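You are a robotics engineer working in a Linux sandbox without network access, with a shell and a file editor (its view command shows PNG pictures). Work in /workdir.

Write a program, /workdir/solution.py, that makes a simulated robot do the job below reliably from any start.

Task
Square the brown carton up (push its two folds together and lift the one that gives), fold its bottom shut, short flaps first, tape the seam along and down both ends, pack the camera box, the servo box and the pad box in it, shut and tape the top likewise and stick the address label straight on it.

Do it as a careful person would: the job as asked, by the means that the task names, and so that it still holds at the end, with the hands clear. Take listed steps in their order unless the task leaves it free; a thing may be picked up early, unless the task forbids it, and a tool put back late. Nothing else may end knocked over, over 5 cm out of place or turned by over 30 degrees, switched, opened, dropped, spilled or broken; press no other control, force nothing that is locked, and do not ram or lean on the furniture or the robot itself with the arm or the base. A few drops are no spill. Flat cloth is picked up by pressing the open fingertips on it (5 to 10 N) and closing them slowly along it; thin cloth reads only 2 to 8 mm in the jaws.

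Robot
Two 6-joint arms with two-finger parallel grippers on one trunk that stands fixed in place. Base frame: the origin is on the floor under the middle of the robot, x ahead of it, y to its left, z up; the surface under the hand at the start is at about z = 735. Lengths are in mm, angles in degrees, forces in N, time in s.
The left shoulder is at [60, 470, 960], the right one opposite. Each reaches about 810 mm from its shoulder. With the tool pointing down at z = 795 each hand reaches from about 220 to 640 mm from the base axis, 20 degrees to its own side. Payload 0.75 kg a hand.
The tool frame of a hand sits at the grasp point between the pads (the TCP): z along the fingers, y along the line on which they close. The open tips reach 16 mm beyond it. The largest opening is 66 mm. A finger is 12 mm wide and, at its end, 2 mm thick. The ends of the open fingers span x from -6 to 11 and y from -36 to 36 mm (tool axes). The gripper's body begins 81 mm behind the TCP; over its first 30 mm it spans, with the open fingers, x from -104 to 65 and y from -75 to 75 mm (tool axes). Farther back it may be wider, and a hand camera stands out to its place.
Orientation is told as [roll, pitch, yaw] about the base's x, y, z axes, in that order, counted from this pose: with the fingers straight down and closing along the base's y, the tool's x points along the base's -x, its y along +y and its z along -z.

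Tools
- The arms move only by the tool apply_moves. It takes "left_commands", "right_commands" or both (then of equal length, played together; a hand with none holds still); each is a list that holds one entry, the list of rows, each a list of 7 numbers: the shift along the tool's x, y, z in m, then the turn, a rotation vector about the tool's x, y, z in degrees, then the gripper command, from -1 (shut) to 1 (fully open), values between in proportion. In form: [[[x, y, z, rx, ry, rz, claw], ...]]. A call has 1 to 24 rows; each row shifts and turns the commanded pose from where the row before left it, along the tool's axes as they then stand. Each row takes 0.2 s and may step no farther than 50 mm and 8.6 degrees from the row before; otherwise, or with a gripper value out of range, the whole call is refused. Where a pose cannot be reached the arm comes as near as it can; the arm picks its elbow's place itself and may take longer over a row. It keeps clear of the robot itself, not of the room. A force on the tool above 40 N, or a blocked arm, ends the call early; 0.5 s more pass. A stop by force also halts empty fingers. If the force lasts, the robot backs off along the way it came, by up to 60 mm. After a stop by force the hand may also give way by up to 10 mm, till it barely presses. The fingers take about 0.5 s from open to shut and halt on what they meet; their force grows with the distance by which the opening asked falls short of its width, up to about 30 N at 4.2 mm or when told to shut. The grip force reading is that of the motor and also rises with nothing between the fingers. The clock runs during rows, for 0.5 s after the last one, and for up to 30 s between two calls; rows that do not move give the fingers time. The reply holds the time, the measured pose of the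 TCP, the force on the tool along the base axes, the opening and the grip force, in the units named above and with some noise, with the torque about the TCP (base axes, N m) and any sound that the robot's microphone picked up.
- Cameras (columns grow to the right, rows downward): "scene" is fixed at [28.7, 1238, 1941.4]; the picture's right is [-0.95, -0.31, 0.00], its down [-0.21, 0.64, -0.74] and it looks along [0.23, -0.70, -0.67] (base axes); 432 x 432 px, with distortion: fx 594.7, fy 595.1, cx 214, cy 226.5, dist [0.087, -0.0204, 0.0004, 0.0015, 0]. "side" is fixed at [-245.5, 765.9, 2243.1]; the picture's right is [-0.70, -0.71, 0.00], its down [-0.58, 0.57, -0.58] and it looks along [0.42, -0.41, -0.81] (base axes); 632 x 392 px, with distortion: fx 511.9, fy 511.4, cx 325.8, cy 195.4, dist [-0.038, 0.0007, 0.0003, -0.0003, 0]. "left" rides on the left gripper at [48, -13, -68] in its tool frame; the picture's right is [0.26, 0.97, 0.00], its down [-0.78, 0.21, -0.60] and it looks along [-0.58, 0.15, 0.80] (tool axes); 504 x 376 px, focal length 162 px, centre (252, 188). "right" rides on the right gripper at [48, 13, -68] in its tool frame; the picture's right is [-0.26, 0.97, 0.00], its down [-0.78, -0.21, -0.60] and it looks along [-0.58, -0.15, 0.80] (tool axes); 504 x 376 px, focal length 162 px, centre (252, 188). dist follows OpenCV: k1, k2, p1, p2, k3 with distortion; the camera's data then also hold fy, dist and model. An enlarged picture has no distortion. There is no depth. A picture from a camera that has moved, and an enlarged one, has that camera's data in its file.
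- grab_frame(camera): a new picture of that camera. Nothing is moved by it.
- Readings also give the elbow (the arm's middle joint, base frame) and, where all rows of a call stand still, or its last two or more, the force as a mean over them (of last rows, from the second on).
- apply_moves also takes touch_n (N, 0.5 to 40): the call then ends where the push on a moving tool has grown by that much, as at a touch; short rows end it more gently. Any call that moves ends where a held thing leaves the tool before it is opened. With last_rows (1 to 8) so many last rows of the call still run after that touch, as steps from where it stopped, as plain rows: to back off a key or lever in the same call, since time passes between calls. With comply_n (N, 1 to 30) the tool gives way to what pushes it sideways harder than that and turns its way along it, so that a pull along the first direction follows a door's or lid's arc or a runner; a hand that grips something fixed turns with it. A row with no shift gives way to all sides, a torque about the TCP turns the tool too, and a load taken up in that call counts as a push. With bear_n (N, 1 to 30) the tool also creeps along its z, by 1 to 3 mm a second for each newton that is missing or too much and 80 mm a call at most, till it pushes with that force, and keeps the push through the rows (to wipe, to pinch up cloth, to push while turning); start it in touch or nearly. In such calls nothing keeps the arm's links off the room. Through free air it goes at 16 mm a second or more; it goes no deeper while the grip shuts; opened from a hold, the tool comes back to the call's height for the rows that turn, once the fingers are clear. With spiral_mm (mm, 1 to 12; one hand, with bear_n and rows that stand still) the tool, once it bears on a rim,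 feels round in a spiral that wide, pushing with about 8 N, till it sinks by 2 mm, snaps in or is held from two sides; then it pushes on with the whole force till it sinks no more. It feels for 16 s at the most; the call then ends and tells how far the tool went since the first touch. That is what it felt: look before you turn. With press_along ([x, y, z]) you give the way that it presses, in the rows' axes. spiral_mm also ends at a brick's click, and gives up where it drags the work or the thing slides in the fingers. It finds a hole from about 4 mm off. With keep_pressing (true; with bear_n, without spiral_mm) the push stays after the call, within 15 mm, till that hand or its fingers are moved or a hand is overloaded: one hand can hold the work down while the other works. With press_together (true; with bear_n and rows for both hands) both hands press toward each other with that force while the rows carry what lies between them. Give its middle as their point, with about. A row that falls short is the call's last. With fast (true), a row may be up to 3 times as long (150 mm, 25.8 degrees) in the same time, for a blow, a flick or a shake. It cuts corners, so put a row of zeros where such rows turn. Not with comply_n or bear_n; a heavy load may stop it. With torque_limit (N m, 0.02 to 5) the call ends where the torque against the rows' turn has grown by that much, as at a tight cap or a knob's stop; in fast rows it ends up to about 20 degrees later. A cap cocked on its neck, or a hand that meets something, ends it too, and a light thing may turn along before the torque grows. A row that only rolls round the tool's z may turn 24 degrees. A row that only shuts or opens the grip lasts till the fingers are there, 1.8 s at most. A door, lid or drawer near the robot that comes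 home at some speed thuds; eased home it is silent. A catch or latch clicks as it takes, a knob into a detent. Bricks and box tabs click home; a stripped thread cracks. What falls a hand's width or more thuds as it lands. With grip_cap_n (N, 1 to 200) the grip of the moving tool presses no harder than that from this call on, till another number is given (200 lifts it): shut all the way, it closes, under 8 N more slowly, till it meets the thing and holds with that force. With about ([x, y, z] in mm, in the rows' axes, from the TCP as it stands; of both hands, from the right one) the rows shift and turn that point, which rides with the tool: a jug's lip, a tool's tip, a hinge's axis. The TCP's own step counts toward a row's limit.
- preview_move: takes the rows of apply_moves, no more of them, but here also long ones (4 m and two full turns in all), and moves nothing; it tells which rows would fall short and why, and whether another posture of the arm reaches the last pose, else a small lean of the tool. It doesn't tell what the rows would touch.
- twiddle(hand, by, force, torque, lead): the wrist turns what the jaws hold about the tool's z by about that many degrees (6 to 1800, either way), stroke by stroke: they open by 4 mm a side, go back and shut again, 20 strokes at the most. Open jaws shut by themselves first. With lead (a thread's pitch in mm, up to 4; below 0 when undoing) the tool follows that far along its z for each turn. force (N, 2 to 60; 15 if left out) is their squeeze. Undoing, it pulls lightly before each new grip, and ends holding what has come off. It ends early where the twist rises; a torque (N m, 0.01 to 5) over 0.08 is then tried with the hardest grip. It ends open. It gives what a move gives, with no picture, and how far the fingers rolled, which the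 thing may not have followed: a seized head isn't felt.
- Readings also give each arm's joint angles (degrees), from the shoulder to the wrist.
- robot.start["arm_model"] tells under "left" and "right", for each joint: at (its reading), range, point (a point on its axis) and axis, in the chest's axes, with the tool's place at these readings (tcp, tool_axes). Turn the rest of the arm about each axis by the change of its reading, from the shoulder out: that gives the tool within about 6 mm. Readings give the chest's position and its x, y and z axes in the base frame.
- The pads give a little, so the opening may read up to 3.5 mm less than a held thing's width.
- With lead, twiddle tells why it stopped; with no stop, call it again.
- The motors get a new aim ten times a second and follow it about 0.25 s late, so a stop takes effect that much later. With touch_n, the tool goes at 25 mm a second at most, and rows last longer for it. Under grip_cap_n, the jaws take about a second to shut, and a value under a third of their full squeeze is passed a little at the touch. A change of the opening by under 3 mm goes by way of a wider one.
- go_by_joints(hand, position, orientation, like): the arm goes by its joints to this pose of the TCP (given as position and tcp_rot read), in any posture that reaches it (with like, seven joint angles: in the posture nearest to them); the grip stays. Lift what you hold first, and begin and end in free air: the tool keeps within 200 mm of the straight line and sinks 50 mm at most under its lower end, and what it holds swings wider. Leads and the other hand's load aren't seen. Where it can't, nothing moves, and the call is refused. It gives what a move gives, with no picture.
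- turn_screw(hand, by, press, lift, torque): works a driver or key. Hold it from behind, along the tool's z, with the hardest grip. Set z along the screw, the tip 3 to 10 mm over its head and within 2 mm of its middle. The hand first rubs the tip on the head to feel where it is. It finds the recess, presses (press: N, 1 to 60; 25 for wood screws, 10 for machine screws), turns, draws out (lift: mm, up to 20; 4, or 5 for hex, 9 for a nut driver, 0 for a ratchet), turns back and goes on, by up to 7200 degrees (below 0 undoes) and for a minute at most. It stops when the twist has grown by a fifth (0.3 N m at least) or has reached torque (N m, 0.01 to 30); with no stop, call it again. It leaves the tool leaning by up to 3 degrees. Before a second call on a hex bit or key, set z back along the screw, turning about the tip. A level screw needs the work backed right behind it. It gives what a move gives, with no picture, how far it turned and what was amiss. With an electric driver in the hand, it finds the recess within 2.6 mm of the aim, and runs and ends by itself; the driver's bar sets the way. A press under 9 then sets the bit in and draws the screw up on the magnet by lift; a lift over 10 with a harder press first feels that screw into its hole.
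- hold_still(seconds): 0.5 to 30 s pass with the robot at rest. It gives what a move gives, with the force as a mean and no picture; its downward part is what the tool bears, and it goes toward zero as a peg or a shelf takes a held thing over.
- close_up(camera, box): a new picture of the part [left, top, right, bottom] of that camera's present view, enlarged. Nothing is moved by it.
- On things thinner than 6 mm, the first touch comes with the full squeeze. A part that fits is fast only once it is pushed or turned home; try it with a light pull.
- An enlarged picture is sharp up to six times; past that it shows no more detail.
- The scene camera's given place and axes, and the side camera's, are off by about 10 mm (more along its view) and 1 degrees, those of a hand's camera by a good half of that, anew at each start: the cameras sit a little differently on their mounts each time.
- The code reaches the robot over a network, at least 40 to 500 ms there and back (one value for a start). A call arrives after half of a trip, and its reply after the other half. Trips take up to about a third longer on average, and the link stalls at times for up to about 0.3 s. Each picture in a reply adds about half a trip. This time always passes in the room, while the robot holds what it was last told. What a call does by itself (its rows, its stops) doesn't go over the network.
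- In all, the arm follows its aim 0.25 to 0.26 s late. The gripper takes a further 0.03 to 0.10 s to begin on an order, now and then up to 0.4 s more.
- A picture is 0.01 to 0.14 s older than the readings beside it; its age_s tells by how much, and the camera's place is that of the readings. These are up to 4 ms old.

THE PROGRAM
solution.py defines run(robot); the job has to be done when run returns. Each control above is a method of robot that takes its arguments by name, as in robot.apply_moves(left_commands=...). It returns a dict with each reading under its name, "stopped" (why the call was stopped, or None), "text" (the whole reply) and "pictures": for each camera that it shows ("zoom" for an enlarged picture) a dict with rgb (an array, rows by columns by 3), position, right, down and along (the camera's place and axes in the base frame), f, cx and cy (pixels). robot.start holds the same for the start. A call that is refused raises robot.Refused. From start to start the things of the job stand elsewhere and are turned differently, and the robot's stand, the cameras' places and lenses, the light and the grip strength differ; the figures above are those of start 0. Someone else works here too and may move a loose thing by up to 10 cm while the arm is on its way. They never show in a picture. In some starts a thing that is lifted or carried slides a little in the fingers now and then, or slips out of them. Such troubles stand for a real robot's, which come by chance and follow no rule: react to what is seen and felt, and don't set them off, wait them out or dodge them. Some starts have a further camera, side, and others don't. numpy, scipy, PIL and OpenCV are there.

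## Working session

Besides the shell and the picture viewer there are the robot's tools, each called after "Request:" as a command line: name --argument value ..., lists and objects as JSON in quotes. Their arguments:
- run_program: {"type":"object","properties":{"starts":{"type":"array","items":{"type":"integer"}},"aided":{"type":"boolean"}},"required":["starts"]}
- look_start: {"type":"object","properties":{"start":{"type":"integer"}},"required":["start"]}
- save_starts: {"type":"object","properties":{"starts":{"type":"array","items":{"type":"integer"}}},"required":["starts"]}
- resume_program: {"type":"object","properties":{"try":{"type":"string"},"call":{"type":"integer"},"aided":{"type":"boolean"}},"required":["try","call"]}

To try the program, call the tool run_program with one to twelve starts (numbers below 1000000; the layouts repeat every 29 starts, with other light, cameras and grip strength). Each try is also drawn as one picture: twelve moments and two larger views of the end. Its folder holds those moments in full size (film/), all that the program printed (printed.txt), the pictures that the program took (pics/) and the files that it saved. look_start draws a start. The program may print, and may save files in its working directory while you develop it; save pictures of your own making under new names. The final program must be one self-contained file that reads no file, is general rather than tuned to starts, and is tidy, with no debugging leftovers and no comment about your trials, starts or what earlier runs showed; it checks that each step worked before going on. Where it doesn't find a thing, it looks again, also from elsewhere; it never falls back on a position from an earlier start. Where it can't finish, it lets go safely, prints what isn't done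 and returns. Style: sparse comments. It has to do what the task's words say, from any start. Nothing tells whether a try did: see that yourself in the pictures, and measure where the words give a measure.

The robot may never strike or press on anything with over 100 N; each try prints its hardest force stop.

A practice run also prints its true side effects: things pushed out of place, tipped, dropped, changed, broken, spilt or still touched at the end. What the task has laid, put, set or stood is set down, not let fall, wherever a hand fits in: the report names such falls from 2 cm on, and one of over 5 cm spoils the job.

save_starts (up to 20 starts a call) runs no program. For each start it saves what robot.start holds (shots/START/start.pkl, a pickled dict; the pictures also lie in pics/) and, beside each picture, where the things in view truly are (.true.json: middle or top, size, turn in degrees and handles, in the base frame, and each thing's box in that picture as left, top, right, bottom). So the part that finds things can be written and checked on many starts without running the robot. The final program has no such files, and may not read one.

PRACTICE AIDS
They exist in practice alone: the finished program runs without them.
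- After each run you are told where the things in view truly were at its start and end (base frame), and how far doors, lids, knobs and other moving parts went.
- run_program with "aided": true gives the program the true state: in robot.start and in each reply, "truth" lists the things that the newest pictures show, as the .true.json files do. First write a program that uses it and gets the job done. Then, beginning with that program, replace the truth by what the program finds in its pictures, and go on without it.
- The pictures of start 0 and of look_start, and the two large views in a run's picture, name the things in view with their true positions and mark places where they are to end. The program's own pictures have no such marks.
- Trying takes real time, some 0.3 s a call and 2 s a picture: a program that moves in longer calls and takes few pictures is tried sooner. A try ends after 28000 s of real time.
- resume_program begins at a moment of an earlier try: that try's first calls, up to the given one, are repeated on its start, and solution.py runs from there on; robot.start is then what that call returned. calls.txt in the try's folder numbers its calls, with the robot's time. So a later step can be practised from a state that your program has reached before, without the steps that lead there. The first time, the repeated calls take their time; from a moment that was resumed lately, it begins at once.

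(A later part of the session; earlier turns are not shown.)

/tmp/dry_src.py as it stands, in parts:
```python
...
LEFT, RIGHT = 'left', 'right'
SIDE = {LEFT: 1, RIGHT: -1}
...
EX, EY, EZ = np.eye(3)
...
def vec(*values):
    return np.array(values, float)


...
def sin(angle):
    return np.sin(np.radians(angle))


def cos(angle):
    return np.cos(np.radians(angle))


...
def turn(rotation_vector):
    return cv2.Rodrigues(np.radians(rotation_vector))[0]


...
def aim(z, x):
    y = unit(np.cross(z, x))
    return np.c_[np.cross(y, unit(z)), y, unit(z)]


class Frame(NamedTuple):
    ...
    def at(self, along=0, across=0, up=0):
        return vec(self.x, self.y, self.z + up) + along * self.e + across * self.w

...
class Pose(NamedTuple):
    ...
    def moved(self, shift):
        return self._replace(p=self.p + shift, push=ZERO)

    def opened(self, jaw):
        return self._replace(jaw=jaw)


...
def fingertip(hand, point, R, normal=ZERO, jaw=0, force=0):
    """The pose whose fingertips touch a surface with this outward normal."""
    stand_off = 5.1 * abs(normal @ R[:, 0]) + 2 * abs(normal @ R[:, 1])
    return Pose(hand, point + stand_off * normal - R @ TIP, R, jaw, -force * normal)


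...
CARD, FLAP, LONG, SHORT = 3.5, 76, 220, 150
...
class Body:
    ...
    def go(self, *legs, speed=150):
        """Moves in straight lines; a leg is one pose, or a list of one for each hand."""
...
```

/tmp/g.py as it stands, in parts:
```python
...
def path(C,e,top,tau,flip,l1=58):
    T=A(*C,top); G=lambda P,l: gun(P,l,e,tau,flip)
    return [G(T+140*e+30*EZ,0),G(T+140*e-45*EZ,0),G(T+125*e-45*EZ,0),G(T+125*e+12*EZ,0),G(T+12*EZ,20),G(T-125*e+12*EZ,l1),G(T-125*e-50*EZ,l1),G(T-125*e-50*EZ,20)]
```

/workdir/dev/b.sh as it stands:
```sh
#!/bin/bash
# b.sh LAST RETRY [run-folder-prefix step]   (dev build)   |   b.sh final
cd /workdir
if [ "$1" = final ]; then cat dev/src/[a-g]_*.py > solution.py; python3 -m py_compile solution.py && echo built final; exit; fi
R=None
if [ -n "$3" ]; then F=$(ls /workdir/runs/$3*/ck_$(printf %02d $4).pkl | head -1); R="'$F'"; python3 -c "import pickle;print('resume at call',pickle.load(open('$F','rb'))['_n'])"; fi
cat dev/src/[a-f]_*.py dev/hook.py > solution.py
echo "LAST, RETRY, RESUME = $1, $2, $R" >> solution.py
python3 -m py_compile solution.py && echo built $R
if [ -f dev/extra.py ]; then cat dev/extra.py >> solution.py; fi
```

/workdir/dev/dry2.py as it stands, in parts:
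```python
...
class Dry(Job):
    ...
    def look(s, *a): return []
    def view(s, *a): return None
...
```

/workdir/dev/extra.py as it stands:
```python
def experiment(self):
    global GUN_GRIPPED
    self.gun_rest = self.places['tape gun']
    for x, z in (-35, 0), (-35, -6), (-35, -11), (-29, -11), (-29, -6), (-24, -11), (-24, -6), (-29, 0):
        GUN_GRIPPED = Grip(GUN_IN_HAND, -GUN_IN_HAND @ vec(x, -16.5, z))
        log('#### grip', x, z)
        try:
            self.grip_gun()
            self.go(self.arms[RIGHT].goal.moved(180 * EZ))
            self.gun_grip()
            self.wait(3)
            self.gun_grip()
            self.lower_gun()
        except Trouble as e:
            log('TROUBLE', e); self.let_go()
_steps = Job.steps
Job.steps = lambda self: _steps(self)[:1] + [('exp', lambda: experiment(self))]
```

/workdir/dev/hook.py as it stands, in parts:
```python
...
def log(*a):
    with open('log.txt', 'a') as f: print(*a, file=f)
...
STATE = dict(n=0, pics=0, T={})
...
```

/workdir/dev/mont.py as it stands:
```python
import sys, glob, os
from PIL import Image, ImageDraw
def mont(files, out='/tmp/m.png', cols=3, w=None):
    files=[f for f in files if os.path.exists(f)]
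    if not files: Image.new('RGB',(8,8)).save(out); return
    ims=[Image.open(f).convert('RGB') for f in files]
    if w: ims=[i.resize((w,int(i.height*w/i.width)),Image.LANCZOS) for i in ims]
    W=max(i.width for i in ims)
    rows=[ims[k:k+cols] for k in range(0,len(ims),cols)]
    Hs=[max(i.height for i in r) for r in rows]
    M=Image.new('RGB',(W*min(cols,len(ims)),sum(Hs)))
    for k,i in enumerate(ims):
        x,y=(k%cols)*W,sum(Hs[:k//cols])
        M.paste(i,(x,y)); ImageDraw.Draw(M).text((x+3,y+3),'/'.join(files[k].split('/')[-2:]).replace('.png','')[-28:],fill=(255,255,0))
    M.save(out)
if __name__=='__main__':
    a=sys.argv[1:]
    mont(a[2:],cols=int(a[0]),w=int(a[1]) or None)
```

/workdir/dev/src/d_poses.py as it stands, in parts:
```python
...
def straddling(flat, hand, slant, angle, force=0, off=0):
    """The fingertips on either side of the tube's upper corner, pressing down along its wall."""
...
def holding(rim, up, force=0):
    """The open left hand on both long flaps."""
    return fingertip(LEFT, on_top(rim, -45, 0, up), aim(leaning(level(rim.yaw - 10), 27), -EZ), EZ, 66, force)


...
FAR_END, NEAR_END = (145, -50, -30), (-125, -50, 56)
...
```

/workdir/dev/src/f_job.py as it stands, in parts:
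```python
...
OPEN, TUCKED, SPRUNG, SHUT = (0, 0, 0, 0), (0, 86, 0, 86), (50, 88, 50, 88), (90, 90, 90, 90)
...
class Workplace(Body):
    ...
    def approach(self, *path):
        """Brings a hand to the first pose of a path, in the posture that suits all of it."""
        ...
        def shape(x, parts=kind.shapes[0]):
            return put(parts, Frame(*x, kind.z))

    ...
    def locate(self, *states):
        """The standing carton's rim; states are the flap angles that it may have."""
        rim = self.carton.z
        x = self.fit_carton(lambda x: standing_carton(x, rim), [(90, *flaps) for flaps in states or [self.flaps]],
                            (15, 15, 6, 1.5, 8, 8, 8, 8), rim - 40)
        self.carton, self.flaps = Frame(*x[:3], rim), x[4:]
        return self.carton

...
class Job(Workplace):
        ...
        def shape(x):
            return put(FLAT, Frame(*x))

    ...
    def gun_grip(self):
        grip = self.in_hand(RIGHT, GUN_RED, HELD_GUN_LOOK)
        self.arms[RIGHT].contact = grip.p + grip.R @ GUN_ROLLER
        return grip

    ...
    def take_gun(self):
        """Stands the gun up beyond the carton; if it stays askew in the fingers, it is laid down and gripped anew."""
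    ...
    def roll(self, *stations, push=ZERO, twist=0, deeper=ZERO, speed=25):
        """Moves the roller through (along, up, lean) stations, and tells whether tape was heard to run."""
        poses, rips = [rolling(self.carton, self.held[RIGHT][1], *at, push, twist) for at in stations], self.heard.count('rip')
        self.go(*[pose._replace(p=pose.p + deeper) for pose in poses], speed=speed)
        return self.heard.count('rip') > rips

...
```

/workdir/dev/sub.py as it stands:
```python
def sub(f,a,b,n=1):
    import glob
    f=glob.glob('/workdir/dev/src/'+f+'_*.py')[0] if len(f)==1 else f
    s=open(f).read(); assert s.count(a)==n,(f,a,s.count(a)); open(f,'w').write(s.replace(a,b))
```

```bash
cd /workdir; rm -f dev/extra.py; cp -r dev/src dev/src_bak_1405; python3 - <<'E'
import sys; sys.path.insert(0,'dev')
from sub import sub
sub('d', '''    """The fingertips on either side of the tube's upper corner, pressing down along its wall."""
    radial, outward = (flat.e * cos(a) + EZ * sin(a) for a in (angle, angle / 2))
    off += (CARD - 12 * cos(angle / 2)) / sin(angle / 2)
    point = flat.at(LONG / 2, 0, CARD) + SHORT * radial + off * outward
    back = flat.w * SIDE[hand]
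    return fingertip(hand, point, aim(-outward - slant * back, back), jaw=24)._replace(push=-force * radial)
''', '''    """The fingertips on either side of the tube's upper corner, parting as it widens, pressing along its wall."""
    radial, outward = (flat.e * cos(a) + EZ * sin(a) for a in (angle, angle / 2))
    rise, half_gap, _ = turn(angle / 2 * EZ) @ vec(-22, -CARD, 0)
    point = flat.at(LONG / 2, 0, CARD) + SHORT * radial + (rise + off) * outward
    back, jaw = flat.w * SIDE[hand], 4 * round(-half_gap / 2)
    return fingertip(hand, point, aim(-outward - slant * back, back), jaw=jaw)._replace(push=-force * radial)
''')
sub('f', '''straddling(flat, hand, slant, start, off=45)]''', '''straddling(flat, hand, slant, start, off=45).opened(40)]''')
sub('f', '''        self.go(apart, *rise, speed=60)
        self.go(away,''', '''        self.go(apart, [rise[0][0], rise[0][1].opened(40)], rise[0], *rise, speed=60)
        self.go(away,''')
sub('f', 'return share > .012', 'return share > .005')
sub('f', '''        for hand, action in product(SIDE, (self.back_off, self.set_down, self.set_down, self.rest)):
            with suppress(Trouble):
                action(hand)

    def back_off(self, hand):
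        if hand not in self.held:
''', '''        actions = self.back_off, self.set_down, self.set_down, self.rest
        for hand, action in [*product(self.held, [self.ease_off]), *product(SIDE, actions)]:
            with suppress(Trouble):
                action(hand)

    def ease_off(self, hand):
        now = self.arms[hand].goal
        self.go(now.moved(-np.clip(2 * now.push, -12, 12)), speed=40)

    def back_off(self, hand):
        if hand not in self.held:
''')
E
W=220 dev/L 093_start5 8 8 a | head -150
```

```text
## 093_start5/log.txt
===== 8 tape the bottom, call 297, 402s, cpu 15
     fit [383.4 -19.3 -39.   89.1  49.8  86.2  51.4  88. ] [85 60 65 18]
     fit [383.4 -19.3 -39.   89.1  49.7  87.2  51.4  88. ] [85 58 65 18]
     fit [383.6 -19.9 -39.   89.1  88.8  90.   89.7  89.9] [62 45 71 17]
   locate (383 -19 -39.0) [49.8 86.2 51.4 88. ] TRUE (386 -23 -39) z861 bB=51 fB=50 lB=88 lW=89 rB=88
  . 302 407s a  r [ 330 -320 1040] e[-1.6 -0.6  0.8] r0.4 F[3 1 0] o39.9   
  . 303 409s g  r [ 373 -311  942] e[ 0.6 -0.1  0.7] r0.3 F[-3 -2  0] o39.9   
  . 304 411s g  r [ 422 -277  854] e[1.1 0.6 0.8] r0.4 F[-2 -1  1] o39.9   
     fit [ 454.7 -256.4    6.6] [93 60 73]
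   find tape gun (455 -256 6.6) TRUE [458.0, -257.0, 764.0] 7.0 tilt 0
  . 308 413s a  r [ 422 -277  794] e[-2.8 -1.8  0.6] r0.5 F[1 1 2] o39.9   
  . 309 414s a  r [ 422 -277  764] e[-3.  -0.7 -2.4] r0.6 F[-3 -2  2] o39.9   
  . 310 416s a  r [ 422 -277  764] e[-2.9  0.1 -2.9] r0.6 F[-4 -2  3] o22.1   
  . 311 418s a  r [ 422 -277  944] e[0.3 2.8 2.2] r0.5 F[ 1  1 -6] o22.1   
  . 312 423s a  r [ 548 -246 1158] e[ 2.8 -3.7 -1.9] r0.8 F[-3 -2 -5] o22.1   
  . 313 426s a  r [ 541 -147 1160] e[ 1.4  1.1 -2. ] r0.6 F[-5 -2 -6] o22.1   
     fit [ 10.1   5.1 -13.7   7. ] [35]
     fit [  8.9  -1.7 -26.7   6.3] [35]
     fit [11.4 -4.2 15.5  3.3] [37]
     fit [ 10.8  -4.4 -38.3   4. ] [66]
     fit [ 17.    2.2 -49.4  -2.1] [90]
     fit [ 17.2   2.2 -49.5  -2.1] [88]
   in_hand tape gun sag 49.4 [ 39.8 -16.5  28.8] force 22.2 [[0.36], [0.36], [0.37], [0.67], [0.91], [0.89]]
     fit [-0.5  1.1  1.  -1.7] [90]
     fit [-0.5 -1.7 -0.2 -1.4] [81]
     fit [-0.6  1.   1.1 -1.7] [90]
     fit [ 5.6  0.1 -9.  -3.9] [37]
     fit [  5.5  -2.3 -38.7  -2.3] [11]
     fit [  6.1  -1.1 -48.5  -3.8] [5]
   in_hand tape gun sag 49.4 [ 39.8 -16.5  28.8] force 22.2 [[0.91], [0.81], [0.91], [0.38], [0.12], [0.05]]
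  . 316 428s a  r [ 523 -254 1293] e[ 0.9 -2.6  1.6] r0.4 F[ 5  1 -3] o22.0   
     fit [-5.8 -4.7 16.8 -1.9] [66]
     fit [ 3.   0.5 -8.3 -0.4] [14]
     fit [-5.7  1.6 25.8 -0.6] [69]
     fit [ -0.7   0.5 -25.5   3.6] [6]
     fit [  0.2  -0.  -40.8   0.3] [9]
     fit [ 12.2   0.1 -45.4  -2.6] [6]
   in_hand tape gun sag 32.6 [ 40.6 -16.5  11.4] force 21.7 [[0.67], [0.14], [0.69], [0.06], [0.09], [0.06]]
  . 319 432s a  r [ 512 -259 1318] e[ 0.2 -3.5  0.9] r0.5 F[ 6  3 -3] o21.6   
     fit [ 0.1  5.7 15.  -0.7] [67]
     fit [-1.9 -2.4  1.3 -2.9] [63]
     fit [ 0.2  5.  16.5 -0.1] [69]
     fit [  2.1   1.9 -17.   -0. ] [15]
     fit [ 11.3  -0.4 -35.8  -3.6] [10]
     fit [ 15.7   0.2 -47.8  -2.9] [3]
   in_hand tape gun sag 16.1 [ 42.4 -16.5   4.3] force 22.5 [[0.67], [0.64], [0.69], [0.16], [0.1], [0.04]]
  . 322 436s a  r [ 497 -266 1341] e[ 0.4 -3.5  0.5] r0.5 F[ 5  1 -3] o21.9   
     fit [-1.5  0.5  4.8 -0.6] [59]
     fit [ 0.4  1.4  8.  -0.6] [66]
     fit [ 0.5  1.5  8.4 -0.5] [64]
     fit [ -2.   -1.1 -13.1  -1.3] [26]
     fit [  9.8   0.1 -37.3  -1.8] [5]
     fit [ 16.9   0.5 -49.   -2.6] [8]
   in_hand tape gun sag 8.1 [ 43.1 -16.5  -0.2] force 22.5 [[0.6], [0.66], [0.64], [0.27], [0.05], [0.09]]
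  . 325 440s a  r [ 479 -275 1361] e[-0.6 -3.6  1.1] r0.6 F[ 3  1 -4] o22.0   
     fit [-3.1  0.   5.7 -0.3] [64]
     fit [-3.   0.   5.7 -0.3] [63]
     fit [-2.1  3.   7.7 -0.7] [71]
     fit [  2.6   1.3 -20.3  -2.3] [19]
     fit [  4.8   1.1 -28.9  -3.6] [24]
     fit [ 17.2   0.4 -50.7  -4.3] [14]
   in_hand tape gun sag 0.4 [ 40.5 -16.5  -3. ] force 22.1 [[0.64], [0.64], [0.71], [0.2], [0.24], [0.14]]
  . 328 445s a  r [ 541 -147 1160] e[1.9 1.1 0.5] r0.6 F[-4 -3 -6] o22.0   
     fit [-1.6 -3.2 -0.8  2.2] [59]
     fit [-1.6 -3.2 -0.7  2.4] [62]
     fit [ 2.2 -2.5  7.5  4.4] [69]
     fit [  5.2   3.5 -18.6   1.5] [24]
     fit [  6.9   0.1 -38.1   0.6] [15]
     fit [  9.7   2.3 -45.6   1.1] [13]
   in_hand tape gun sag -7.1 [ 42.  -16.5 -10.8] force 22.4 [[0.6], [0.62], [0.69], [0.25], [0.15], [0.14]]
  . 330 447s g  l [ 345   13 1021] e[0.1 0.2 0.1] r0.2 F[-2  4 -1] o66.1   
  . 331 449s a  l [345  13 941] e[-0.8 -2.5  9.4] r1.0 F[0 1 8] o66.0   
  . 332 451s a  l [345  13 930] e[-1.1 -3.2  0.8] r0.4 F[-3  2 33] o65.2   
  . 333 453s a  r [ 593 -182 1007] e[ 0.5  0.9 -1.6] r0.7 F[-5 -1 -3] o22.0   
     fit [-4.6 -0.4 -8.9 -0.1] [89]
     fit [-4.5 -0.5 -8.8 -0.1] [89]
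     fit [-4.5  0.1 -9.  -0.4] [92]
     fit [-3.   0.2 -9.5  0. ] [82]
     fit [  2.6  -2.3 -37.   -1.1] [29]
     fit [ 10.8   3.2 -42.1  -1.6] [21]
   in_hand tape gun sag 1.9 [ 38.7 -16.5  -4. ] force 22.1 [[0.89], [0.89], [0.92], [0.83], [0.29], [0.21]]
  . 335 455s a  r [ 584 -175 1003] e[ 0.6 -1.1  1.7] r0.7 F[ 0  0 -7] o22.0   
  . 336 456s a  r [ 576 -169 1003] e[ 1.2 -1.4  0.8] r0.5 F[ 6  1 -7] o22.0   
  . 337 460s a  r [ 576 -169 1046] e[-3.   4.   1.5] r1.1 F[ 3 -2 -7] o24.0   
  . 338 462s a  r [ 578 -170 1003] e[ 1.5 -0.2 -3.4] r0.7 F[-1  1 -2] o22.1   
  . 339 466s a  r [ 573 -166 1046] e[-2.6  4.2  0.9] r1.2 F[ 5 -1 -7] o24.6   
  . 340 468s a  r [ 578 -170 1003] e[-0.3 -2.5 -3.9] r0.9 F[ 0  0 -2] o22.0   
  . 341 472s a  r [ 570 -164 1046] e[-2.2  4.8 -0.2] r1.0 F[ 2 -2 -8] o24.9   
   TROUBLE the tape does not take ['tape:1832', 'tape_far_end:1781', 'lay_on_wall:1769']
  . 342 474s a  l [338  21 997] e[-1.  -2.   0.3] r0.3 F[ 0  0 -2] o65.9   
  . 343 476s g  l [ 330  320 1040] e[-0.5 -0.4  0.5] r0.3 F[4 0 0] o65.9   
  . 344 478s a  r [ 541 -147 1160] e[ 1.3 -0.7 -2.6] r0.8 F[-4 -2 -4] o21.7   
  . 345 484s a  r [ 489 -279  993] e[-1.2  0.2 -0. ] r0.6 F[-4 -2 -6] o21.7   
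  . 346 486s a  r [ 422 -277  944] e[-1.5  1.5 -0.8] r0.2 F[-4 -3 -5] o21.7   
     fit [ 0.8 -1.   1.3  3.2] [50]
     fit [ 11.1   1.7 -28.3   1.9] [55]
     fit [ 8.8  0.  13.8  3.7] [58]
     fit [ 17.2   4.5 -46.5   0.7] [77]
     fit [ 18.6   7.2 -47.6   0.1] [81]
     fit [ 20.8   5.6 -53.   -0.4] [90]
   in_hand tape gun sag 54.9 [ 47.2 -16.5  34.1] force 22.5 [[0.5], [0.55], [0.58], [0.78], [0.81], [0.9]]
  . 348 488s a  r [ 497 -269  919] e[-0.4  0.  -2.7] r0.5 F[ 1  1 -2] o21.7   
  . 349 493s a  r [ 417 -278  771] e[-1.3  1.9  2.2] r0.3 F[0 0 0] o21.7   
  . 350 494s a  r [ 414 -278  751] e[0.9 1.9 8.8] r0.6 F[-2 -2 18] o21.7   
  . 351 495s a  r [ 414 -278  753] e[0.6 1.9 7.1] r0.6 F[5 4 2] o21.7   
  . 352 497s a  r [ 414 -278  753] e[-0.4  1.2  6.4] r0.4 F[ 2  2 -1] o39.7   
  . 353 499s a  r [ 414 -278  884] e[-0.4  3.4  2.7] r0.5 F[ 0  1 -2] o39.7   
  . 354 500s g  r [ 366 -310  955] e[-0.3 -0.1 -0.1] r0.3 F[ 4  2 -2] o39.7   
  . 355 502s g  r [ 330 -320 1040] e[-0.5 -0.1  0.4] r0.1 F[4 0 0] o39.7   
  . 356 504s a  r [ 330 -320 1040] e[-0.6 -0.4  0.5] r0.1 F[1 0 0] o65.8   
     fit [353.7   8.6 -37.9  89.3  52.9  85.   52.4  88. ] [77 63 73  8]
     fit [353.9   7.9 -37.8  89.3  -6.7   2.3   5.8  23.9] [48 49 53  7]
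     fit [353.7   8.1 -37.8  89.3  -5.9  86.3   5.8  86. ] [46 52 49  7]
     fit [353.8   8.5 -37.9  89.3  53.1  87.   52.6  88. ] [79 65 69  8]
     fit [353.7   8.7 -37.9  89.4  70.   89.2  62.5  90. ] [55 58 61  7]
     fit [357.2   5.9 -37.9  91.6 -35.8   5.5 -33.   25.3] [32 19 12  1]
   locate (354 9 -37.9) [52.9 85.  52.4 88. ] TRUE (356 5 -38) z861 bB=53 fB=53 lB=88 lW=89 rB=88
     fit [353.6   8.6 -38.   89.2  52.6  83.7  52.2  88. ] [76 66 75  9]
     fit [353.6   8.5 -38.   89.2  52.6  86.6  52.1  88. ] [77 66 74  9]
     fit [353.8   8.3 -37.9  89.2  90.   90.   90.4  89.1] [55 51 68  9]
   locate (354 9 -38.0) [52.6 83.7 52.2 88. ] TRUE (356 5 -38) z861 bB=53 fB=53 lB=88 lW=89 rB=88
  . 365 509s a  r [ 330 -320 1040] e[-0.9 -0.6  0.2] r0.2 F[-1  0 -1] o39.9   
  . 366 511s g  r [ 373 -311  942] e[0.6 0.6 0.4] r0.3 F[-3 -1  0] o39.9   
  . 367 512s g  r [ 422 -277  854] e[0.8 0.5 0.5] r0.1 F[-4 -3  1] o39.9   
     fit [ 465.1 -253.4    6.8] [94 56 66]
   find tape gun (465 -253 6.8) TRUE [468.0, -254.0, 764.0] 7.0 tilt 0
  . 371 514s g  r [ 432 -274  854] e[ 0.  -0.7 -0. ] r0.2 F[-4 -2  0] o39.9   
     fit [ 464.8 -253.9    6.7] [90 60 74]
   find tape gun (465 -254 6.7) TRUE [468.0, -254.0, 764.0] 7.0 tilt 0
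  . 375 516s a  r [ 432 -274  794] e[-1.9 -1.7 -0. ] r0.2 F[1 0 2] o39.9   
  . 376 518s a  r [ 432 -274  764] e[-1.3 -1.3 -0.5] r0.5 F[ 0 -1  1] o39.9   
  . 377 519s a  r [ 432 -274  764] e[-1.1 -0.9 -1.3] r0.3 F[-1  0 11] o21.7   
  . 378 521s a  r [ 432 -274  944] e[-1.4  0.5  2.4] r0.8 F[ 0  0 -6] o21.7   
  . 379 527s a  r [ 542 -238 1155] e[-1.6 -0.3 -2.7] r0.8 F[-3 -3 -5] o21.8   
  . 380 529s a  r [ 513 -116 1160] e[ 2.8 -0.3 -1.2] r0.4 F[-5 -3 -5] o21.8   
     fit [  8.1   3.8 -12.7   6.4] [18]
     fit [  6.5  -1.1 -28.4   6.6] [46]
     fit [11.9 -3.3 20.2  5.9] [51]
     fit [  8.9  -3.2 -41.4   4. ] [65]
     fit [ 12.8   0.5 -49.4   0. ] [68]
     fit [ 14.8   3.3 -52.2  -1.7] [89]
   in_hand tape gun sag 52.2 [ 36.2 -16.5  30.9] force 22.1 [[0.19], [0.47], [0.52], [0.66], [0.69], [0.9]]
     fit [-0.5  1.9  1.4 -1.4] [89]
     fit [ 0.7 -0.1 -1.3 -2. ] [67]
     fit [-0.5  1.9  1.4 -1.3] [87]
     fit [ 5.   0.7 -7.7 -3.5] [37]
     fit [  4.7  -2.9 -36.6  -3. ] [11]
     fit [ 10.8  -1.2 -44.8  -4. ] [8]
   in_hand tape gun sag 50.8 [ 36.5 -16.5  32. ] force 22.1 [[0.9], [0.67], [0.88], [0.38], [0.12], [0.08]]
```

```bash
cd /workdir; W=220 dev/L 093_start6 8 8 a | head -80; cat dev/L
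```

```text
## 093_start6/log.txt
===== 8 tape the bottom, call 282, 491s, cpu 14
     fit [410.8 -28.3 -43.3  88.7  50.4  88.3  54.   88. ] [83 50 51 50]
     fit [410.8 -28.3 -43.3  88.7  50.4  88.1  53.9  88. ] [83 50 51 50]
     fit [410.9 -28.8 -43.1  88.6  85.5  90.   62.3  90. ] [61 50 43 50]
   locate (411 -28 -43.3) [50.4 88.3 54.  88. ] TRUE (410 -27 -42) z861 bB=52 fB=50 lB=88 lW=88 rB=88
  . 287 500s a  r [ 330 -320 1040] e[-1.4 -0.1  1.2] r0.6 F[3 1 0] o39.6   
  . 288 502s g  r [ 424 -292  960] e[-0.5  0.3  0.2] r0.1 F[-5 -2 -1] o39.6   
  . 289 503s g  r [ 506 -223  854] e[ 0.5  0.3 -0.3] r0.2 F[-6 -5  0] o39.6   
     fit [ 543.8 -214.7   -8.9] [86 75 57]
   find tape gun (544 -215 -8.9) TRUE [546.0, -209.0, 764.0] -8.0 tilt 0
  . 293 507s a  r [ 507 -226  794] e[-1.  -1.  -0.1] r0.3 F[1 0 1] o39.6   
  . 294 509s a  r [ 507 -226  764] e[-1.4 -2.1 -2.6] r0.8 F[-2 -1  1] o39.6   
  . 295 511s a  r [ 507 -226  764] e[-1.1 -2.3 -3.5] r0.7 F[-6 -1  3] o22.0   
  . 296 513s a  r [ 507 -226  944] e[ 0.6 -3.2  1.5] r0.6 F[ 1  0 -7] o21.9   
  . 297 519s a  r [ 559 -231 1164] e[ 1.  -0.8 -2.8] r0.3 F[-4 -3 -5] o21.9   
  . 298 521s a  r [ 558 -167 1160] e[ 0.9 -1.4 -3. ] r0.8 F[-6 -2 -5] o21.9   
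     fit [ 0.1 -1.7 -3.2  1.1] [80]
     fit [ 0.2 -1.9 -3.1  1.2] [85]
     fit [ 1.3 -2.3  0.1  1.5] [77]
     fit [ 1.3 -2.1 -0.   1.5] [78]
     fit [  9.2  -0.9 -33.8   2.9] [28]
     fit [  7.3  -0.1 -49.4   2.4] [25]
   in_hand tape gun sag 3.1 [ 35.2 -16.5  -0. ] force 33.4 [[0.81], [0.85], [0.78], [0.79], [0.28], [0.25]]
     fit [-0.2 -0.3  0.1  1.2] [77]
     fit [-0.3  0.1 -0.1  1.1] [80]
     fit [ 0.9 -0.3  2.9  1.4] [72]
     fit [ 1.1 -0.2 -0.1  1.2] [75]
     fit [  7.2   1.  -34.    2.4] [26]
     fit [ 17.2  -0.6 -49.6   5.5] [11]
   in_hand tape gun sag 3.1 [ 35.2 -16.5  -0. ] force 33.4 [[0.77], [0.81], [0.72], [0.75], [0.27], [0.11]]
  . 301 525s g  l [ 375    7 1021] e[-0.5 -0.3 -1.6] r0.1 F[-3  6 -2] o65.9   
  . 302 527s a  l [375   7 941] e[-0.3 -2.8  9.4] r1.2 F[ 1 -1  8] o66.0   
  . 303 530s a  l [375   7 930] e[-0.8 -4.2  2.4] r0.7 F[-4  4 34] o65.1   
  . 304 532s a  r [ 603 -206 1000] e[ 0.3 -1.9 -3.1] r0.5 F[-4 -1 -3] o21.9   
     fit [ 0.1 -0.4  0.2  0.6] [94]
     fit [ 0.5 -1.   0.5  0.7] [91]
     fit [ 0.1 -0.2  0.2  0.6] [92]
     fit [  1.9  -0.8 -15.2  -7.4] [42]
     fit [  7.6   1.3 -31.7   0.5] [32]
     fit [  7.1   1.3 -39.2   0.1] [33]
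   in_hand tape gun sag 3.1 [ 35.2 -16.5  -0. ] force 33.0 [[0.94], [0.91], [0.93], [0.42], [0.32], [0.33]]
  . 306 534s a  r [ 595 -199 1000] e[ 0.6 -0.8 -1.8] r0.3 F[ 5  1 -7] o21.9   
  . 307 535s a  r [ 588 -193 1000] e[ 2.1 -3.4 -0.2] r0.4 F[ 7  0 -7] o21.9   
  . 308 539s a  r [ 588 -193 1043] e[ 0.9 -2.  -2.3] r0.6 F[ 3 -4 -9] o23.2 HEARD rip, rip, rip  
  . 309 541s a  r [ 590 -194 1043] e[ 0.3 -0.2 -0.5] r0.5 F[ 0 -1 -7] o22.5   
  . 310 546s a  r [ 512 -121 1108] e[ 0.2 -0.2 -0.9] r0.6 F[ 6  4 -4] o21.7   
     fit [ 3.7 -0.5 -1.9  1.1] [82]
     fit [ 3.9  0.1 -2.2  1. ] [79]
     fit [ 3.9 -0.8  2.5  1.4] [79]
     fit [ 2.9  0.6 -2.4  1. ] [80]
     fit [  6.3  -0.5 -27.7   3.2] [33]
     fit [ 12.5   1.6 -44.5   4.6] [17]
   in_hand tape gun sag 4.9 [ 38.8 -16.5   0.6] force 33.0 [[0.83], [0.79], [0.79], [0.8], [0.33], [0.18]]
  . 312 548s a  r [ 513 -121 1106] e[-0.5 -0.3  0.7] r0.4 F[ 1  0 -7] o21.7   
  . 313 552s a  r [ 465  -76 1107] e[ 0.3 -2.2  2.6] r0.8 F[4 3 3] o21.7 HEARD rip, rip, rip  
  . 314 555s a  l [364  17 971] e[-0.   0.3  1.9] r0.3 F[ 2 -2 -1] o66.0   
  . 315 558s a  l [484  73 991] e[-0.3  1.4 -2.7] r0.3 F[-6  4 -1] o0.0   
  . 316 561s a  r [ 425  -38 1107] e[ 1.3 -0.8  3. ] r1.0 F[-1 -5  4] o21.7 HEARD rip  
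  . 317 564s a  r [ 382    3 1106] e[ 3.4 -0.1  3. ] r1.3 F[ 0 -5  7] o21.7 HEARD rip, rip  
  . 318 566s a  r [ 341   41 1105] e[ 3.4 -0.3  3. ] r1.5 F[-1 -4  8] o21.7 HEARD rip  
  . 319 570s a  l [465  -6 929] e[-1.1 -0.1  3.2] r0.5 F[-2  6 24] o0.0   
  . 320 572s a  r [ 302   78 1101] e[ 3.3 -0.3  2.1] r1.7 F[ 0 -5  8] o21.7 HEARD rip  
  . 321 577s a  r [ 222  153 1025] e[-0.1  1.  -3.3] r0.1 F[ 0 -6 -3] o21.7   
     fit [-0.6 -0.9  1.5  0. ] [77]
     fit [-0.5 -0.8  1.5 -0.1] [76]
     fit [-0.6 -1.5  2.   0.1] [75]
     fit [  3.   -1.2 -22.4  -0.3] [28]
     fit [  5.3   0.2 -39.3  -0.1] [11]
     fit [ 15.6   0.2 -51.3   0.3] [10]
   in_hand tape gun sag 3.5 [ 38.2 -16.5  -1.3] force 32.8 [[0.78], [0.76], [0.75], [0.29], [0.12], [0.1]]
  . 323 579s a  r [ 227  150 1025] e[1.6 0.4 0.9] r0.4 F[ 0  8 -6] o21.7   
  . 324 583s a  r [227 150 991] e[ 0.1  1.4 -1.7] r0.3 F[-5  5 -2] o23.0 HEARD rip, rip  
  . 325 585s a  r [222 155 991] e[ 1.1  0.3 -4.4] r0.5 F[ 0 -8 -3] o23.0   
  . 326 586s a  r [ 226  151 1008] e[ 1.  -0.3  0.4] r0.1 F[ 0  6 -6] o23.0   
  . 327 588s a  r [ 235  142 1025] e[ 1.4 -0.1 -0.8] r0.3 F[ 0  8 -7] o23.0   
  . 328 589s a  r [ 241  137 1035] e[ 1.7  0.5 -0.6] r0.3 F[ 1  7 -7] o23.0   
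  . 329 591s a  r [ 243  134 1041] e[ 1.6  0.2 -1.1] r0.0 F[ 0  7 -6] o23.0   
  . 330 592s a  r [ 241  136 1044] e[ 2.2 -0.6 -2.1] r0.2 F[ 0  1 -8] o23.0 HEARD snap  
  . 331 594s a  l [506  39 991] e[-0.   0.2  6. ] r0.6 F[-2  1 -2] o0.0   
#!/bin/bash
# L run [from-step] [-a]: log without moves
case $1 in *start*) G=$1;; *) G="$1*";; esac
for f in /workdir/runs/$G/log.txt; do echo "## $f" | sed 's,/workdir/runs/,,'
awk -v s="${2:-0}" -v e="${3:-99}" '/^===== [0-9]/{on=($2>=s && $2<=e)} on' $f | if [ "$4" = a ]; then cat; else grep -v '^     fit' | awk '!/^  \./ || /STOP|REACH/'; fi | cut -c1-${W:-230}
done
```

```bash
cd /workdir; cat > dev/extra.py <<'E'
def tl(self, tag):
    T = STATE['T']
    log('   >>', tag, {k: v for k, v in T['red tape gun'].items() if k not in ('name', 'box')}, [(k, v) for k, v in T.items() if 'tape' in k and k != 'red tape gun'])
def experiment(self):
    rim = self.locate(self.flaps, SPRUNG, SHUT)
    self.take_gun()
    self.approach(holding(rim, 90), holding(rim, 0))
    self.go(holding(rim, 10), speed=60)
    self.go(holding(rim, -1, 19), speed=30)
    _, low, lean = FAR_END
    self.roll((160, 40, -5), FAR_END, speed=150)
    self.gun_grip()
    self.roll((135, low, lean), speed=50)
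    inward = -rim.e
    def snap(tag):
        ims = [self.view(RIGHT).rgb] + [v.rgb for v in self.look(rim.at(140, 0, 0), 130, ())]
        Image.fromarray(np.hstack([cv2.resize(np.clip(im, 0, 255).astype('u1'), (int(im.shape[1] * 376 / im.shape[0]), 376)) for im in ims])).save('s%04d.jpg' % STATE['n'], quality=85)
        tl(self, tag)
    snap('135')
    self.roll((125, low, lean)); snap('125')
    for up in np.linspace(low, -7, 4):
        self.roll((125, up, lean), push=5.5 * inward, twist=-5); snap('up %.0f' % up)
    self.roll((128, low, lean)); snap('128')
    for up in np.linspace(low, -7, 4):
        self.roll((125, up, lean), push=5.5 * inward, twist=-5, deeper=7 * inward); snap('deep up %.0f' % up)
_steps = Job.steps
Job.steps = lambda self: _steps(self)[:8] + [('exp', lambda: experiment(self))]
E
dev/b.sh 8 0 093_start5 8; ls runs/093_start5 | head -30
```

```text
resume at call 297
built '/workdir/runs/093_start5/ck_08.pkl'
calls.txt
ck_01.pkl
ck_02.pkl
ck_03.pkl
ck_04.pkl
ck_05.pkl
ck_06.pkl
ck_07.pkl
ck_08.pkl
film
film.png
log.txt
pics
printed.txt
solution.py
v0077_cal.jpg
v0081_camera_box.jpg
v0081_label.jpg
v0081_pad_box.jpg
v0081_servo_box.jpg
v0081_tape_gun.jpg
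v0086_camera_box.jpg
v0094_camera_box.jpg
v0099_servo_box.jpg
v0107_servo_box.jpg
v0112_pad_box.jpg
v0120_pad_box.jpg
v0127_carton.jpg
v0138_carton.jpg
v0145_carton.jpg
```

Request:
resume_program --try "093_start5" --call 297 --aided true

```text
start 5: the program crashed; ended at 471 s after 78 calls; force stops 0; side effects: carton back bottom is still touched; carton front bottom is still touched; pk gun is still touched; picture: runs/097_start5/film.png
truly, at the start (base frame, mm): brown carton middle [352.0, 107.0, 737.0], turned -62.0 degrees; camera box middle [372.0, 333.0, 752.0], turned 22.0 degrees; brown carton inside top [312.0, 86.0, 813.0], turned -62.0 degrees; servo box middle [490.0, 302.0, 755.0], turned -31.0 degrees; pad box middle [570.0, 131.0, 751.0], turned 144.0 degrees; address label middle [333.0, -451.0, 810.0], turned -81.0 degrees; brown carton back bottom flap middle [343.0, -67.0, 746.0], turned to 0.0 degrees (shut 90.0, open 0.0); brown carton right bottom flap middle [363.0, -97.0, 739.0], turned to -0.0 degrees (shut 90.0, open 0.0); brown carton back wall middle [422.0, -26.0, 746.0], turned to 178.0 degrees (shut 90.0, open 0.0); brown carton right wall middle [438.0, -57.0, 739.0], turned to 2.0 degrees (shut 90.0, open 0.0); brown carton left top flap middle [411.0, 177.0, 743.0], turned to 0.0 degrees (shut 90.0, open 0.0); brown carton left wall middle [336.0, 138.0, 743.0], turned to 2.0 degrees (shut 90.0, open 0.0); brown carton front top flap middle [431.0, 148.0, 737.0], turned to 0.0 degrees (shut 90.0, open 0.0); brown carton front bottom flap middle [273.0, 65.0, 737.0], turned to 0.0 degrees (shut 90.0, open 0.0); brown carton back top flap middle [500.0, 15.0, 746.0], turned to 0.0 degrees (shut 90.0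, open 0.0); brown carton right top flap middle [513.0, -18.0, 739.0], turned to -0.0 degrees (shut 90.0, open 0.0)
truly, at the end (base frame, mm): brown carton middle [339.0, -79.0, 861.0], turned -39.0 degrees; camera box middle [293.0, 350.0, 752.0], turned 19.0 degrees; brown carton inside top [388.0, -19.0, 906.0], turned -39.0 degrees; servo box middle [526.0, 314.0, 755.0], turned -28.0 degrees; pad box middle [550.0, 195.0, 751.0], turned 148.0 degrees; address label middle [333.0, -451.0, 810.0], turned -81.0 degrees; brown carton left bottom flap middle [331.0, 27.0, 908.0], turned to 90.0 degrees (shut 90.0, open 0.0); brown carton front bottom flap middle [363.0, -49.0, 912.0], turned to 90.3 degrees (shut 90.0, open 0.0); brown carton back bottom flap middle [413.0, 9.0, 912.0], turned to 90.3 degrees (shut 90.0, open 0.0); red tape gun middle [573.0, -159.0, 1001.0], turned 135.0 degrees; brown carton left wall middle [302.0, 51.0, 861.0], turned to 89.2 degrees (shut 90.0, open 0.0); brown carton back wall middle [438.0, 39.0, 861.0], turned to 90.8 degrees (shut 90.0, open 0.0); brown carton right bottom flap middle [445.0, -66.0, 908.0], turned to 90.0 degrees (shut 90.0, open 0.0); brown carton left top flap middle [302.0, 51.0, 776.0], turned to -0.0 degrees (shut 90.0, open 0.0); brown carton right wall middle [475.0, -91.0, 861.0], turned to 89.2 degrees (shut 90.0, open 0.0); brown carton front top flap middle [339.0, -78.0, 773.0], turned to 1.4 degrees (shut 90.0, open 0.0)
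truly, parts that move: brown carton back bottom flap turns from 90 (shut) to 0 (open) degrees: 0 at the start, -0.8 to 90.3 on the way, 90.3 at the end; brown carton right bottom flap turns from 90 (shut) to 0 (open) degrees: -0 at the start, -0 to 143.2 on the way, 90 at the end; brown carton back wall turns from 90 (shut) to 0 (open) degrees: 178 at the start, 45 to 178 on the way, 90.8 at the end; brown carton right wall turns from 90 (shut) to 0 (open) degrees: 2 at the start, 2 to 135 on the way, 89.2 at the end; brown carton left top flap turns from 90 (shut) to 0 (open) degrees: 0 at the start, 0 to 0 on the way, -0 at the end; brown carton left wall turns from 90 (shut) to 0 (open) degrees: 2 at the start, 2 to 135 on the way, 89.2 at the end; brown carton front top flap turns from 90 (shut) to 0 (open) degrees: 0 at the start, 0 to 2.7 on the way, 1.4 at the end; brown carton front bottom flap turns from 90 (shut) to 0 (open) degrees: 0 at the start, 0 to 90.3 on the way, 90.3 at the end
Traceback (most recent call last):
  File "solution.py", line 2148, in run
    pickle.dump(ck, open('ck_%02d.pkl' % (i + 1), 'wb'))
    ~~~~~~~~~~~^^^^^^^^^^^^^^^^^^^^^^^^^^^^^^^^^^^^^^^^^
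_pickle.PicklingError: Can't pickle <class '<run_path>.Grip'>: import of module '<run_path>' failed
```

```bash
cd /workdir; W=330 dev/L 097 8 8 | tail -30; W=200 dev/L 097 8 8 a | grep "^  \." | tail -14; ls runs/097*/s*.jpg; python3 dev/mont.py 2 900 $(ls runs/097*/s0*.jpg | sed -n '2p;3p;6p;7p;8p;11p')
```

```text
## 097_start5/log.txt
===== 8 exp, call 297, 402s, cpu 1
   locate (384 -19 -38.8) [49.5 86.5 50.6 88. ] TRUE (387 -23 -39) z861 bB=51 fB=50 lB=88 lW=89 rB=88
   find tape gun (455 -256 6.7) TRUE [458.0, -257.0, 764.0] 7.0 tilt 0
   in_hand tape gun sag 49.3 [ 40.1 -16.5  29.2] force 22.2 [[0.26], [0.49], [0.28], [0.67], [0.91], [0.89]]
   in_hand tape gun sag 49.3 [ 40.1 -16.5  29.2] force 22.2 [[0.91], [0.86], [0.89], [0.16], [0.12], [0.1]]
   in_hand tape gun sag 24.7 [ 42.3 -16.5  10.6] force 22.0 [[0.65], [0.13], [0.74], [0.09], [0.08], [0.08]]
   in_hand tape gun sag 15.7 [ 42.5 -16.5   4.3] force 22.4 [[0.71], [0.65], [0.73], [0.13], [0.06], [0.06]]
   in_hand tape gun sag 7.9 [ 42.7 -16.5  -1.5] force 21.9 [[0.61], [0.61], [0.69], [0.12], [0.08], [0.09]]
   in_hand tape gun sag 10.3 [ 40.5 -16.5  -0.7] force 22.8 [[0.75], [0.75], [0.75], [0.35], [0.22], [0.17]]
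   in_hand tape gun sag 10.3 [ 40.5 -16.5  -0.7] force 22.1 [[0.86], [0.88], [0.88], [0.88], [0.15], [0.14]]
   >> 135 {'centre': [582.0, -173.0, 965.0], 'size': [307.0, 125.0, 58.0], 'yaw': 140.0, 'tilt': 91, 'foot_top_z': [800.0, 1129.0], 'handles': [[606.0, -194.0, 1054.0]], 'n': 335} []
   >> 125 {'centre': [577.0, -168.0, 964.0], 'size': [307.0, 125.0, 58.0], 'yaw': 140.0, 'tilt': 91, 'foot_top_z': [799.0, 1128.0], 'handles': [[600.0, -188.0, 1053.0]], 'n': 339} []
   >> up -50 {'centre': [577.0, -165.0, 959.0], 'size': [307.0, 125.0, 58.0], 'yaw': 140.0, 'tilt': 91, 'foot_top_z': [794.0, 1124.0], 'handles': [[599.0, -185.0, 1049.0]], 'n': 343} []
   >> up -36 {'centre': [577.0, -165.0, 976.0], 'size': [307.0, 125.0, 58.0], 'yaw': 139.0, 'tilt': 92, 'foot_top_z': [810.0, 1141.0], 'handles': [[599.0, -185.0, 1066.0]], 'n': 347} []
   >> up -21 {'centre': [577.0, -165.0, 990.0], 'size': [307.0, 125.0, 58.0], 'yaw': 139.0, 'tilt': 92, 'foot_top_z': [824.0, 1155.0], 'handles': [[598.0, -185.0, 1080.0]], 'n': 351} []
   >> up -7 {'centre': [576.0, -165.0, 1006.0], 'size': [307.0, 125.0, 58.0], 'yaw': 139.0, 'tilt': 92, 'foot_top_z': [841.0, 1172.0], 'handles': [[597.0, -185.0, 1097.0]], 'n': 355} []
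   >> 128 {'centre': [579.0, -169.0, 957.0], 'size': [307.0, 125.0, 58.0], 'yaw': 136.0, 'tilt': 92, 'foot_top_z': [791.0, 1122.0], 'handles': [[600.0, -190.0, 1047.0]], 'n': 359} []
   >> deep up -50 {'centre': [572.0, -162.0, 960.0], 'size': [307.0, 125.0, 58.0], 'yaw': 135.0, 'tilt': 93, 'foot_top_z': [793.0, 1127.0], 'handles': [[587.0, -181.0, 1052.0]], 'n': 363} []
   >> deep up -36 {'centre': [572.0, -161.0, 975.0], 'size': [307.0, 125.0, 58.0], 'yaw': 135.0, 'tilt': 93, 'foot_top_z': [808.0, 1142.0], 'handles': [[586.0, -179.0, 1067.0]], 'n': 367} []
   >> deep up -21 {'centre': [572.0, -159.0, 987.0], 'size': [307.0, 125.0, 58.0], 'yaw': 135.0, 'tilt': 93, 'foot_top_z': [820.0, 1154.0], 'handles': [[587.0, -178.0, 1079.0]], 'n': 371} []
   >> deep up -7 {'centre': [573.0, -159.0, 1001.0], 'size': [307.0, 125.0, 58.0], 'yaw': 135.0, 'tilt': 93, 'foot_top_z': [834.0, 1168.0], 'handles': [[588.0, -177.0, 1093.0]], 'n': 375} []
  . 328 443s a  l [346  13 941] e[-0.2 -2.7  9.1] r1.2 F[0 0 8] o66.1   
  . 329 445s a  l [346  13 930] e[-0.3 -2.7  0.7] r0.3 F[-2  1 30] o64.7   
  . 330 447s a  r [ 595 -179 1004] e[ 0.3 -2.5 -1.3] r0.4 F[-5 -1 -3] o22.1   
  . 332 449s a  r [ 587 -172 1004] e[-1.5 -0.9  2.8] r0.2 F[ 5  1 -6] o22.1   
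  . 336 450s a  r [ 580 -166 1004] e[ 0.1 -2.1  1.5] r0.3 F[ 6  2 -6] o22.1   
  . 340 452s a  r [ 580 -166 1004] e[ 0.7  0.2 -2.1] r1.1 F[-1 -3 -2] o23.7 HEARD rip  
  . 344 454s a  r [ 580 -166 1019] e[ 0.9  0.1 -0.5] r1.6 F[ 3 -2 -8] o23.7   
  . 348 456s a  r [ 580 -166 1033] e[0.2 0.7 0. ] r1.2 F[ 3 -2 -8] o23.7   
  . 352 458s a  r [ 580 -166 1047] e[-0.8  0.6  1.5] r1.3 F[ 3 -2 -8] o23.6   
  . 356 462s a  r [ 582 -168 1004] e[ 0.4 -2.  -1.8] r0.4 F[-1  1 -1] o22.1   
  . 360 464s a  r [ 574 -162 1004] e[-0.6 -0.7  2.4] r0.6 F[ 9 -1 -5] o24.5   
  . 364 466s a  r [ 574 -162 1019] e[-1.3  0.7  2.5] r1.1 F[ 2 -2 -8] o24.6   
  . 368 468s a  r [ 574 -162 1033] e[-0.4  2.   0. ] r1.1 F[ 2 -2 -8] o24.6   
  . 372 470s a  r [ 574 -162 1047] e[0.4 2.7 0.1] r1.1 F[ 4 -3 -8] o24.6   
runs/097_start5/s0335.jpg
runs/097_start5/s0339.jpg
runs/097_start5/s0343.jpg
runs/097_start5/s0347.jpg
runs/097_start5/s0351.jpg
runs/097_start5/s0355.jpg
runs/097_start5/s0359.jpg
runs/097_start5/s0363.jpg
runs/097_start5/s0367.jpg
runs/097_start5/s0371.jpg
runs/097_start5/s0375.jpg
```

View /tmp/m.png

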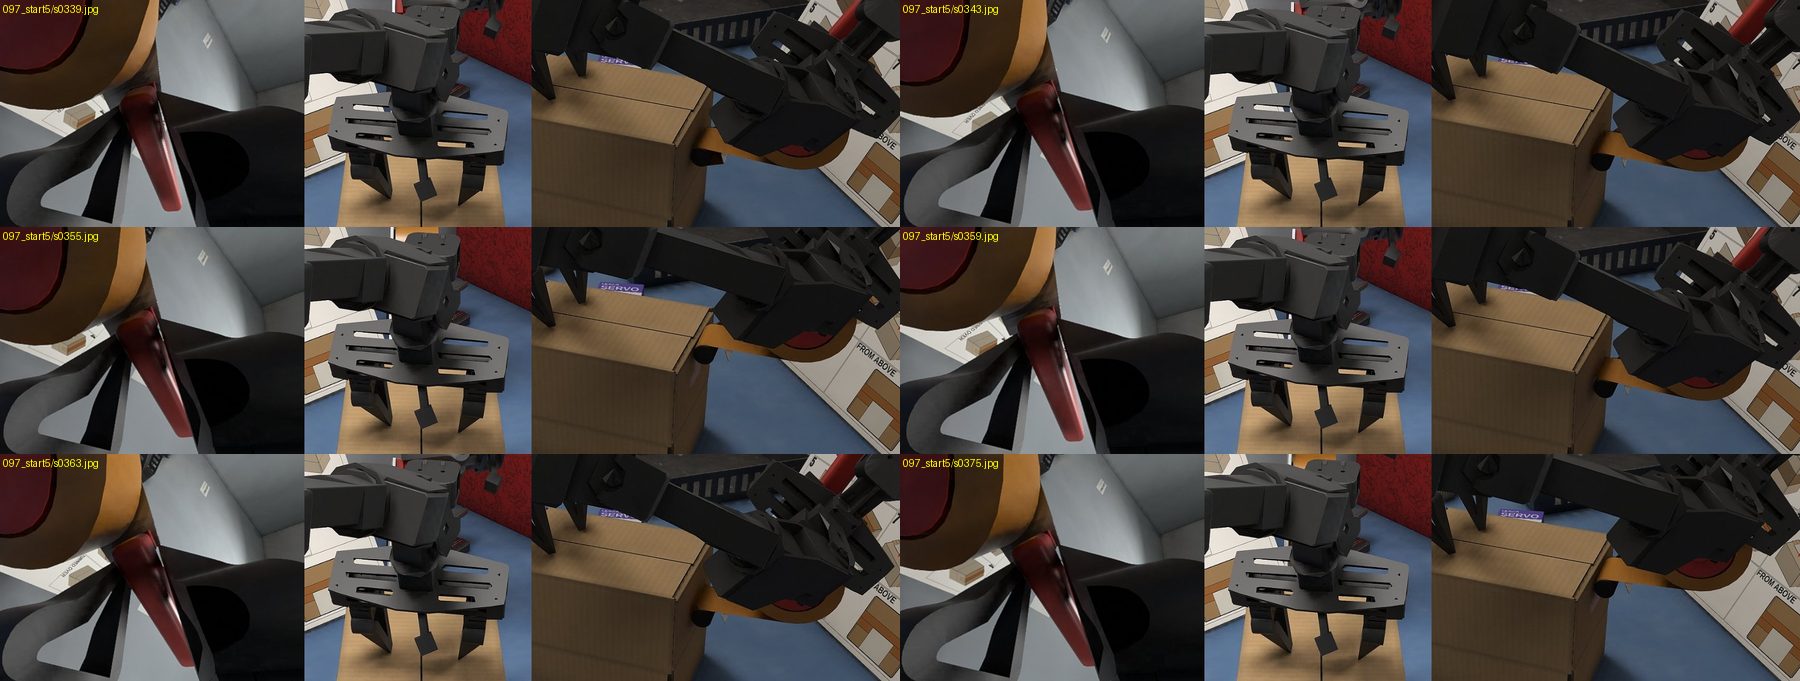

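```bash
cd /workdir; python3 - <<'E'
from PIL import Image
import glob
fs=sorted(glob.glob('runs/097*/s0*.jpg'))
ims=[Image.open(f) for f in fs]
print(ims[0].size)
W=ims[0].size[0]
out=Image.new('RGB',(4*440,3*440))
for i,im in enumerate(ims):
    c=im.crop((W-400,150,W-180,370)).resize((440,440),Image.LANCZOS)
    out.paste(c,(i%4*440,i//4*440))
out.save('/tmp/m.png')
E
```

```text
(1490, 376)
```

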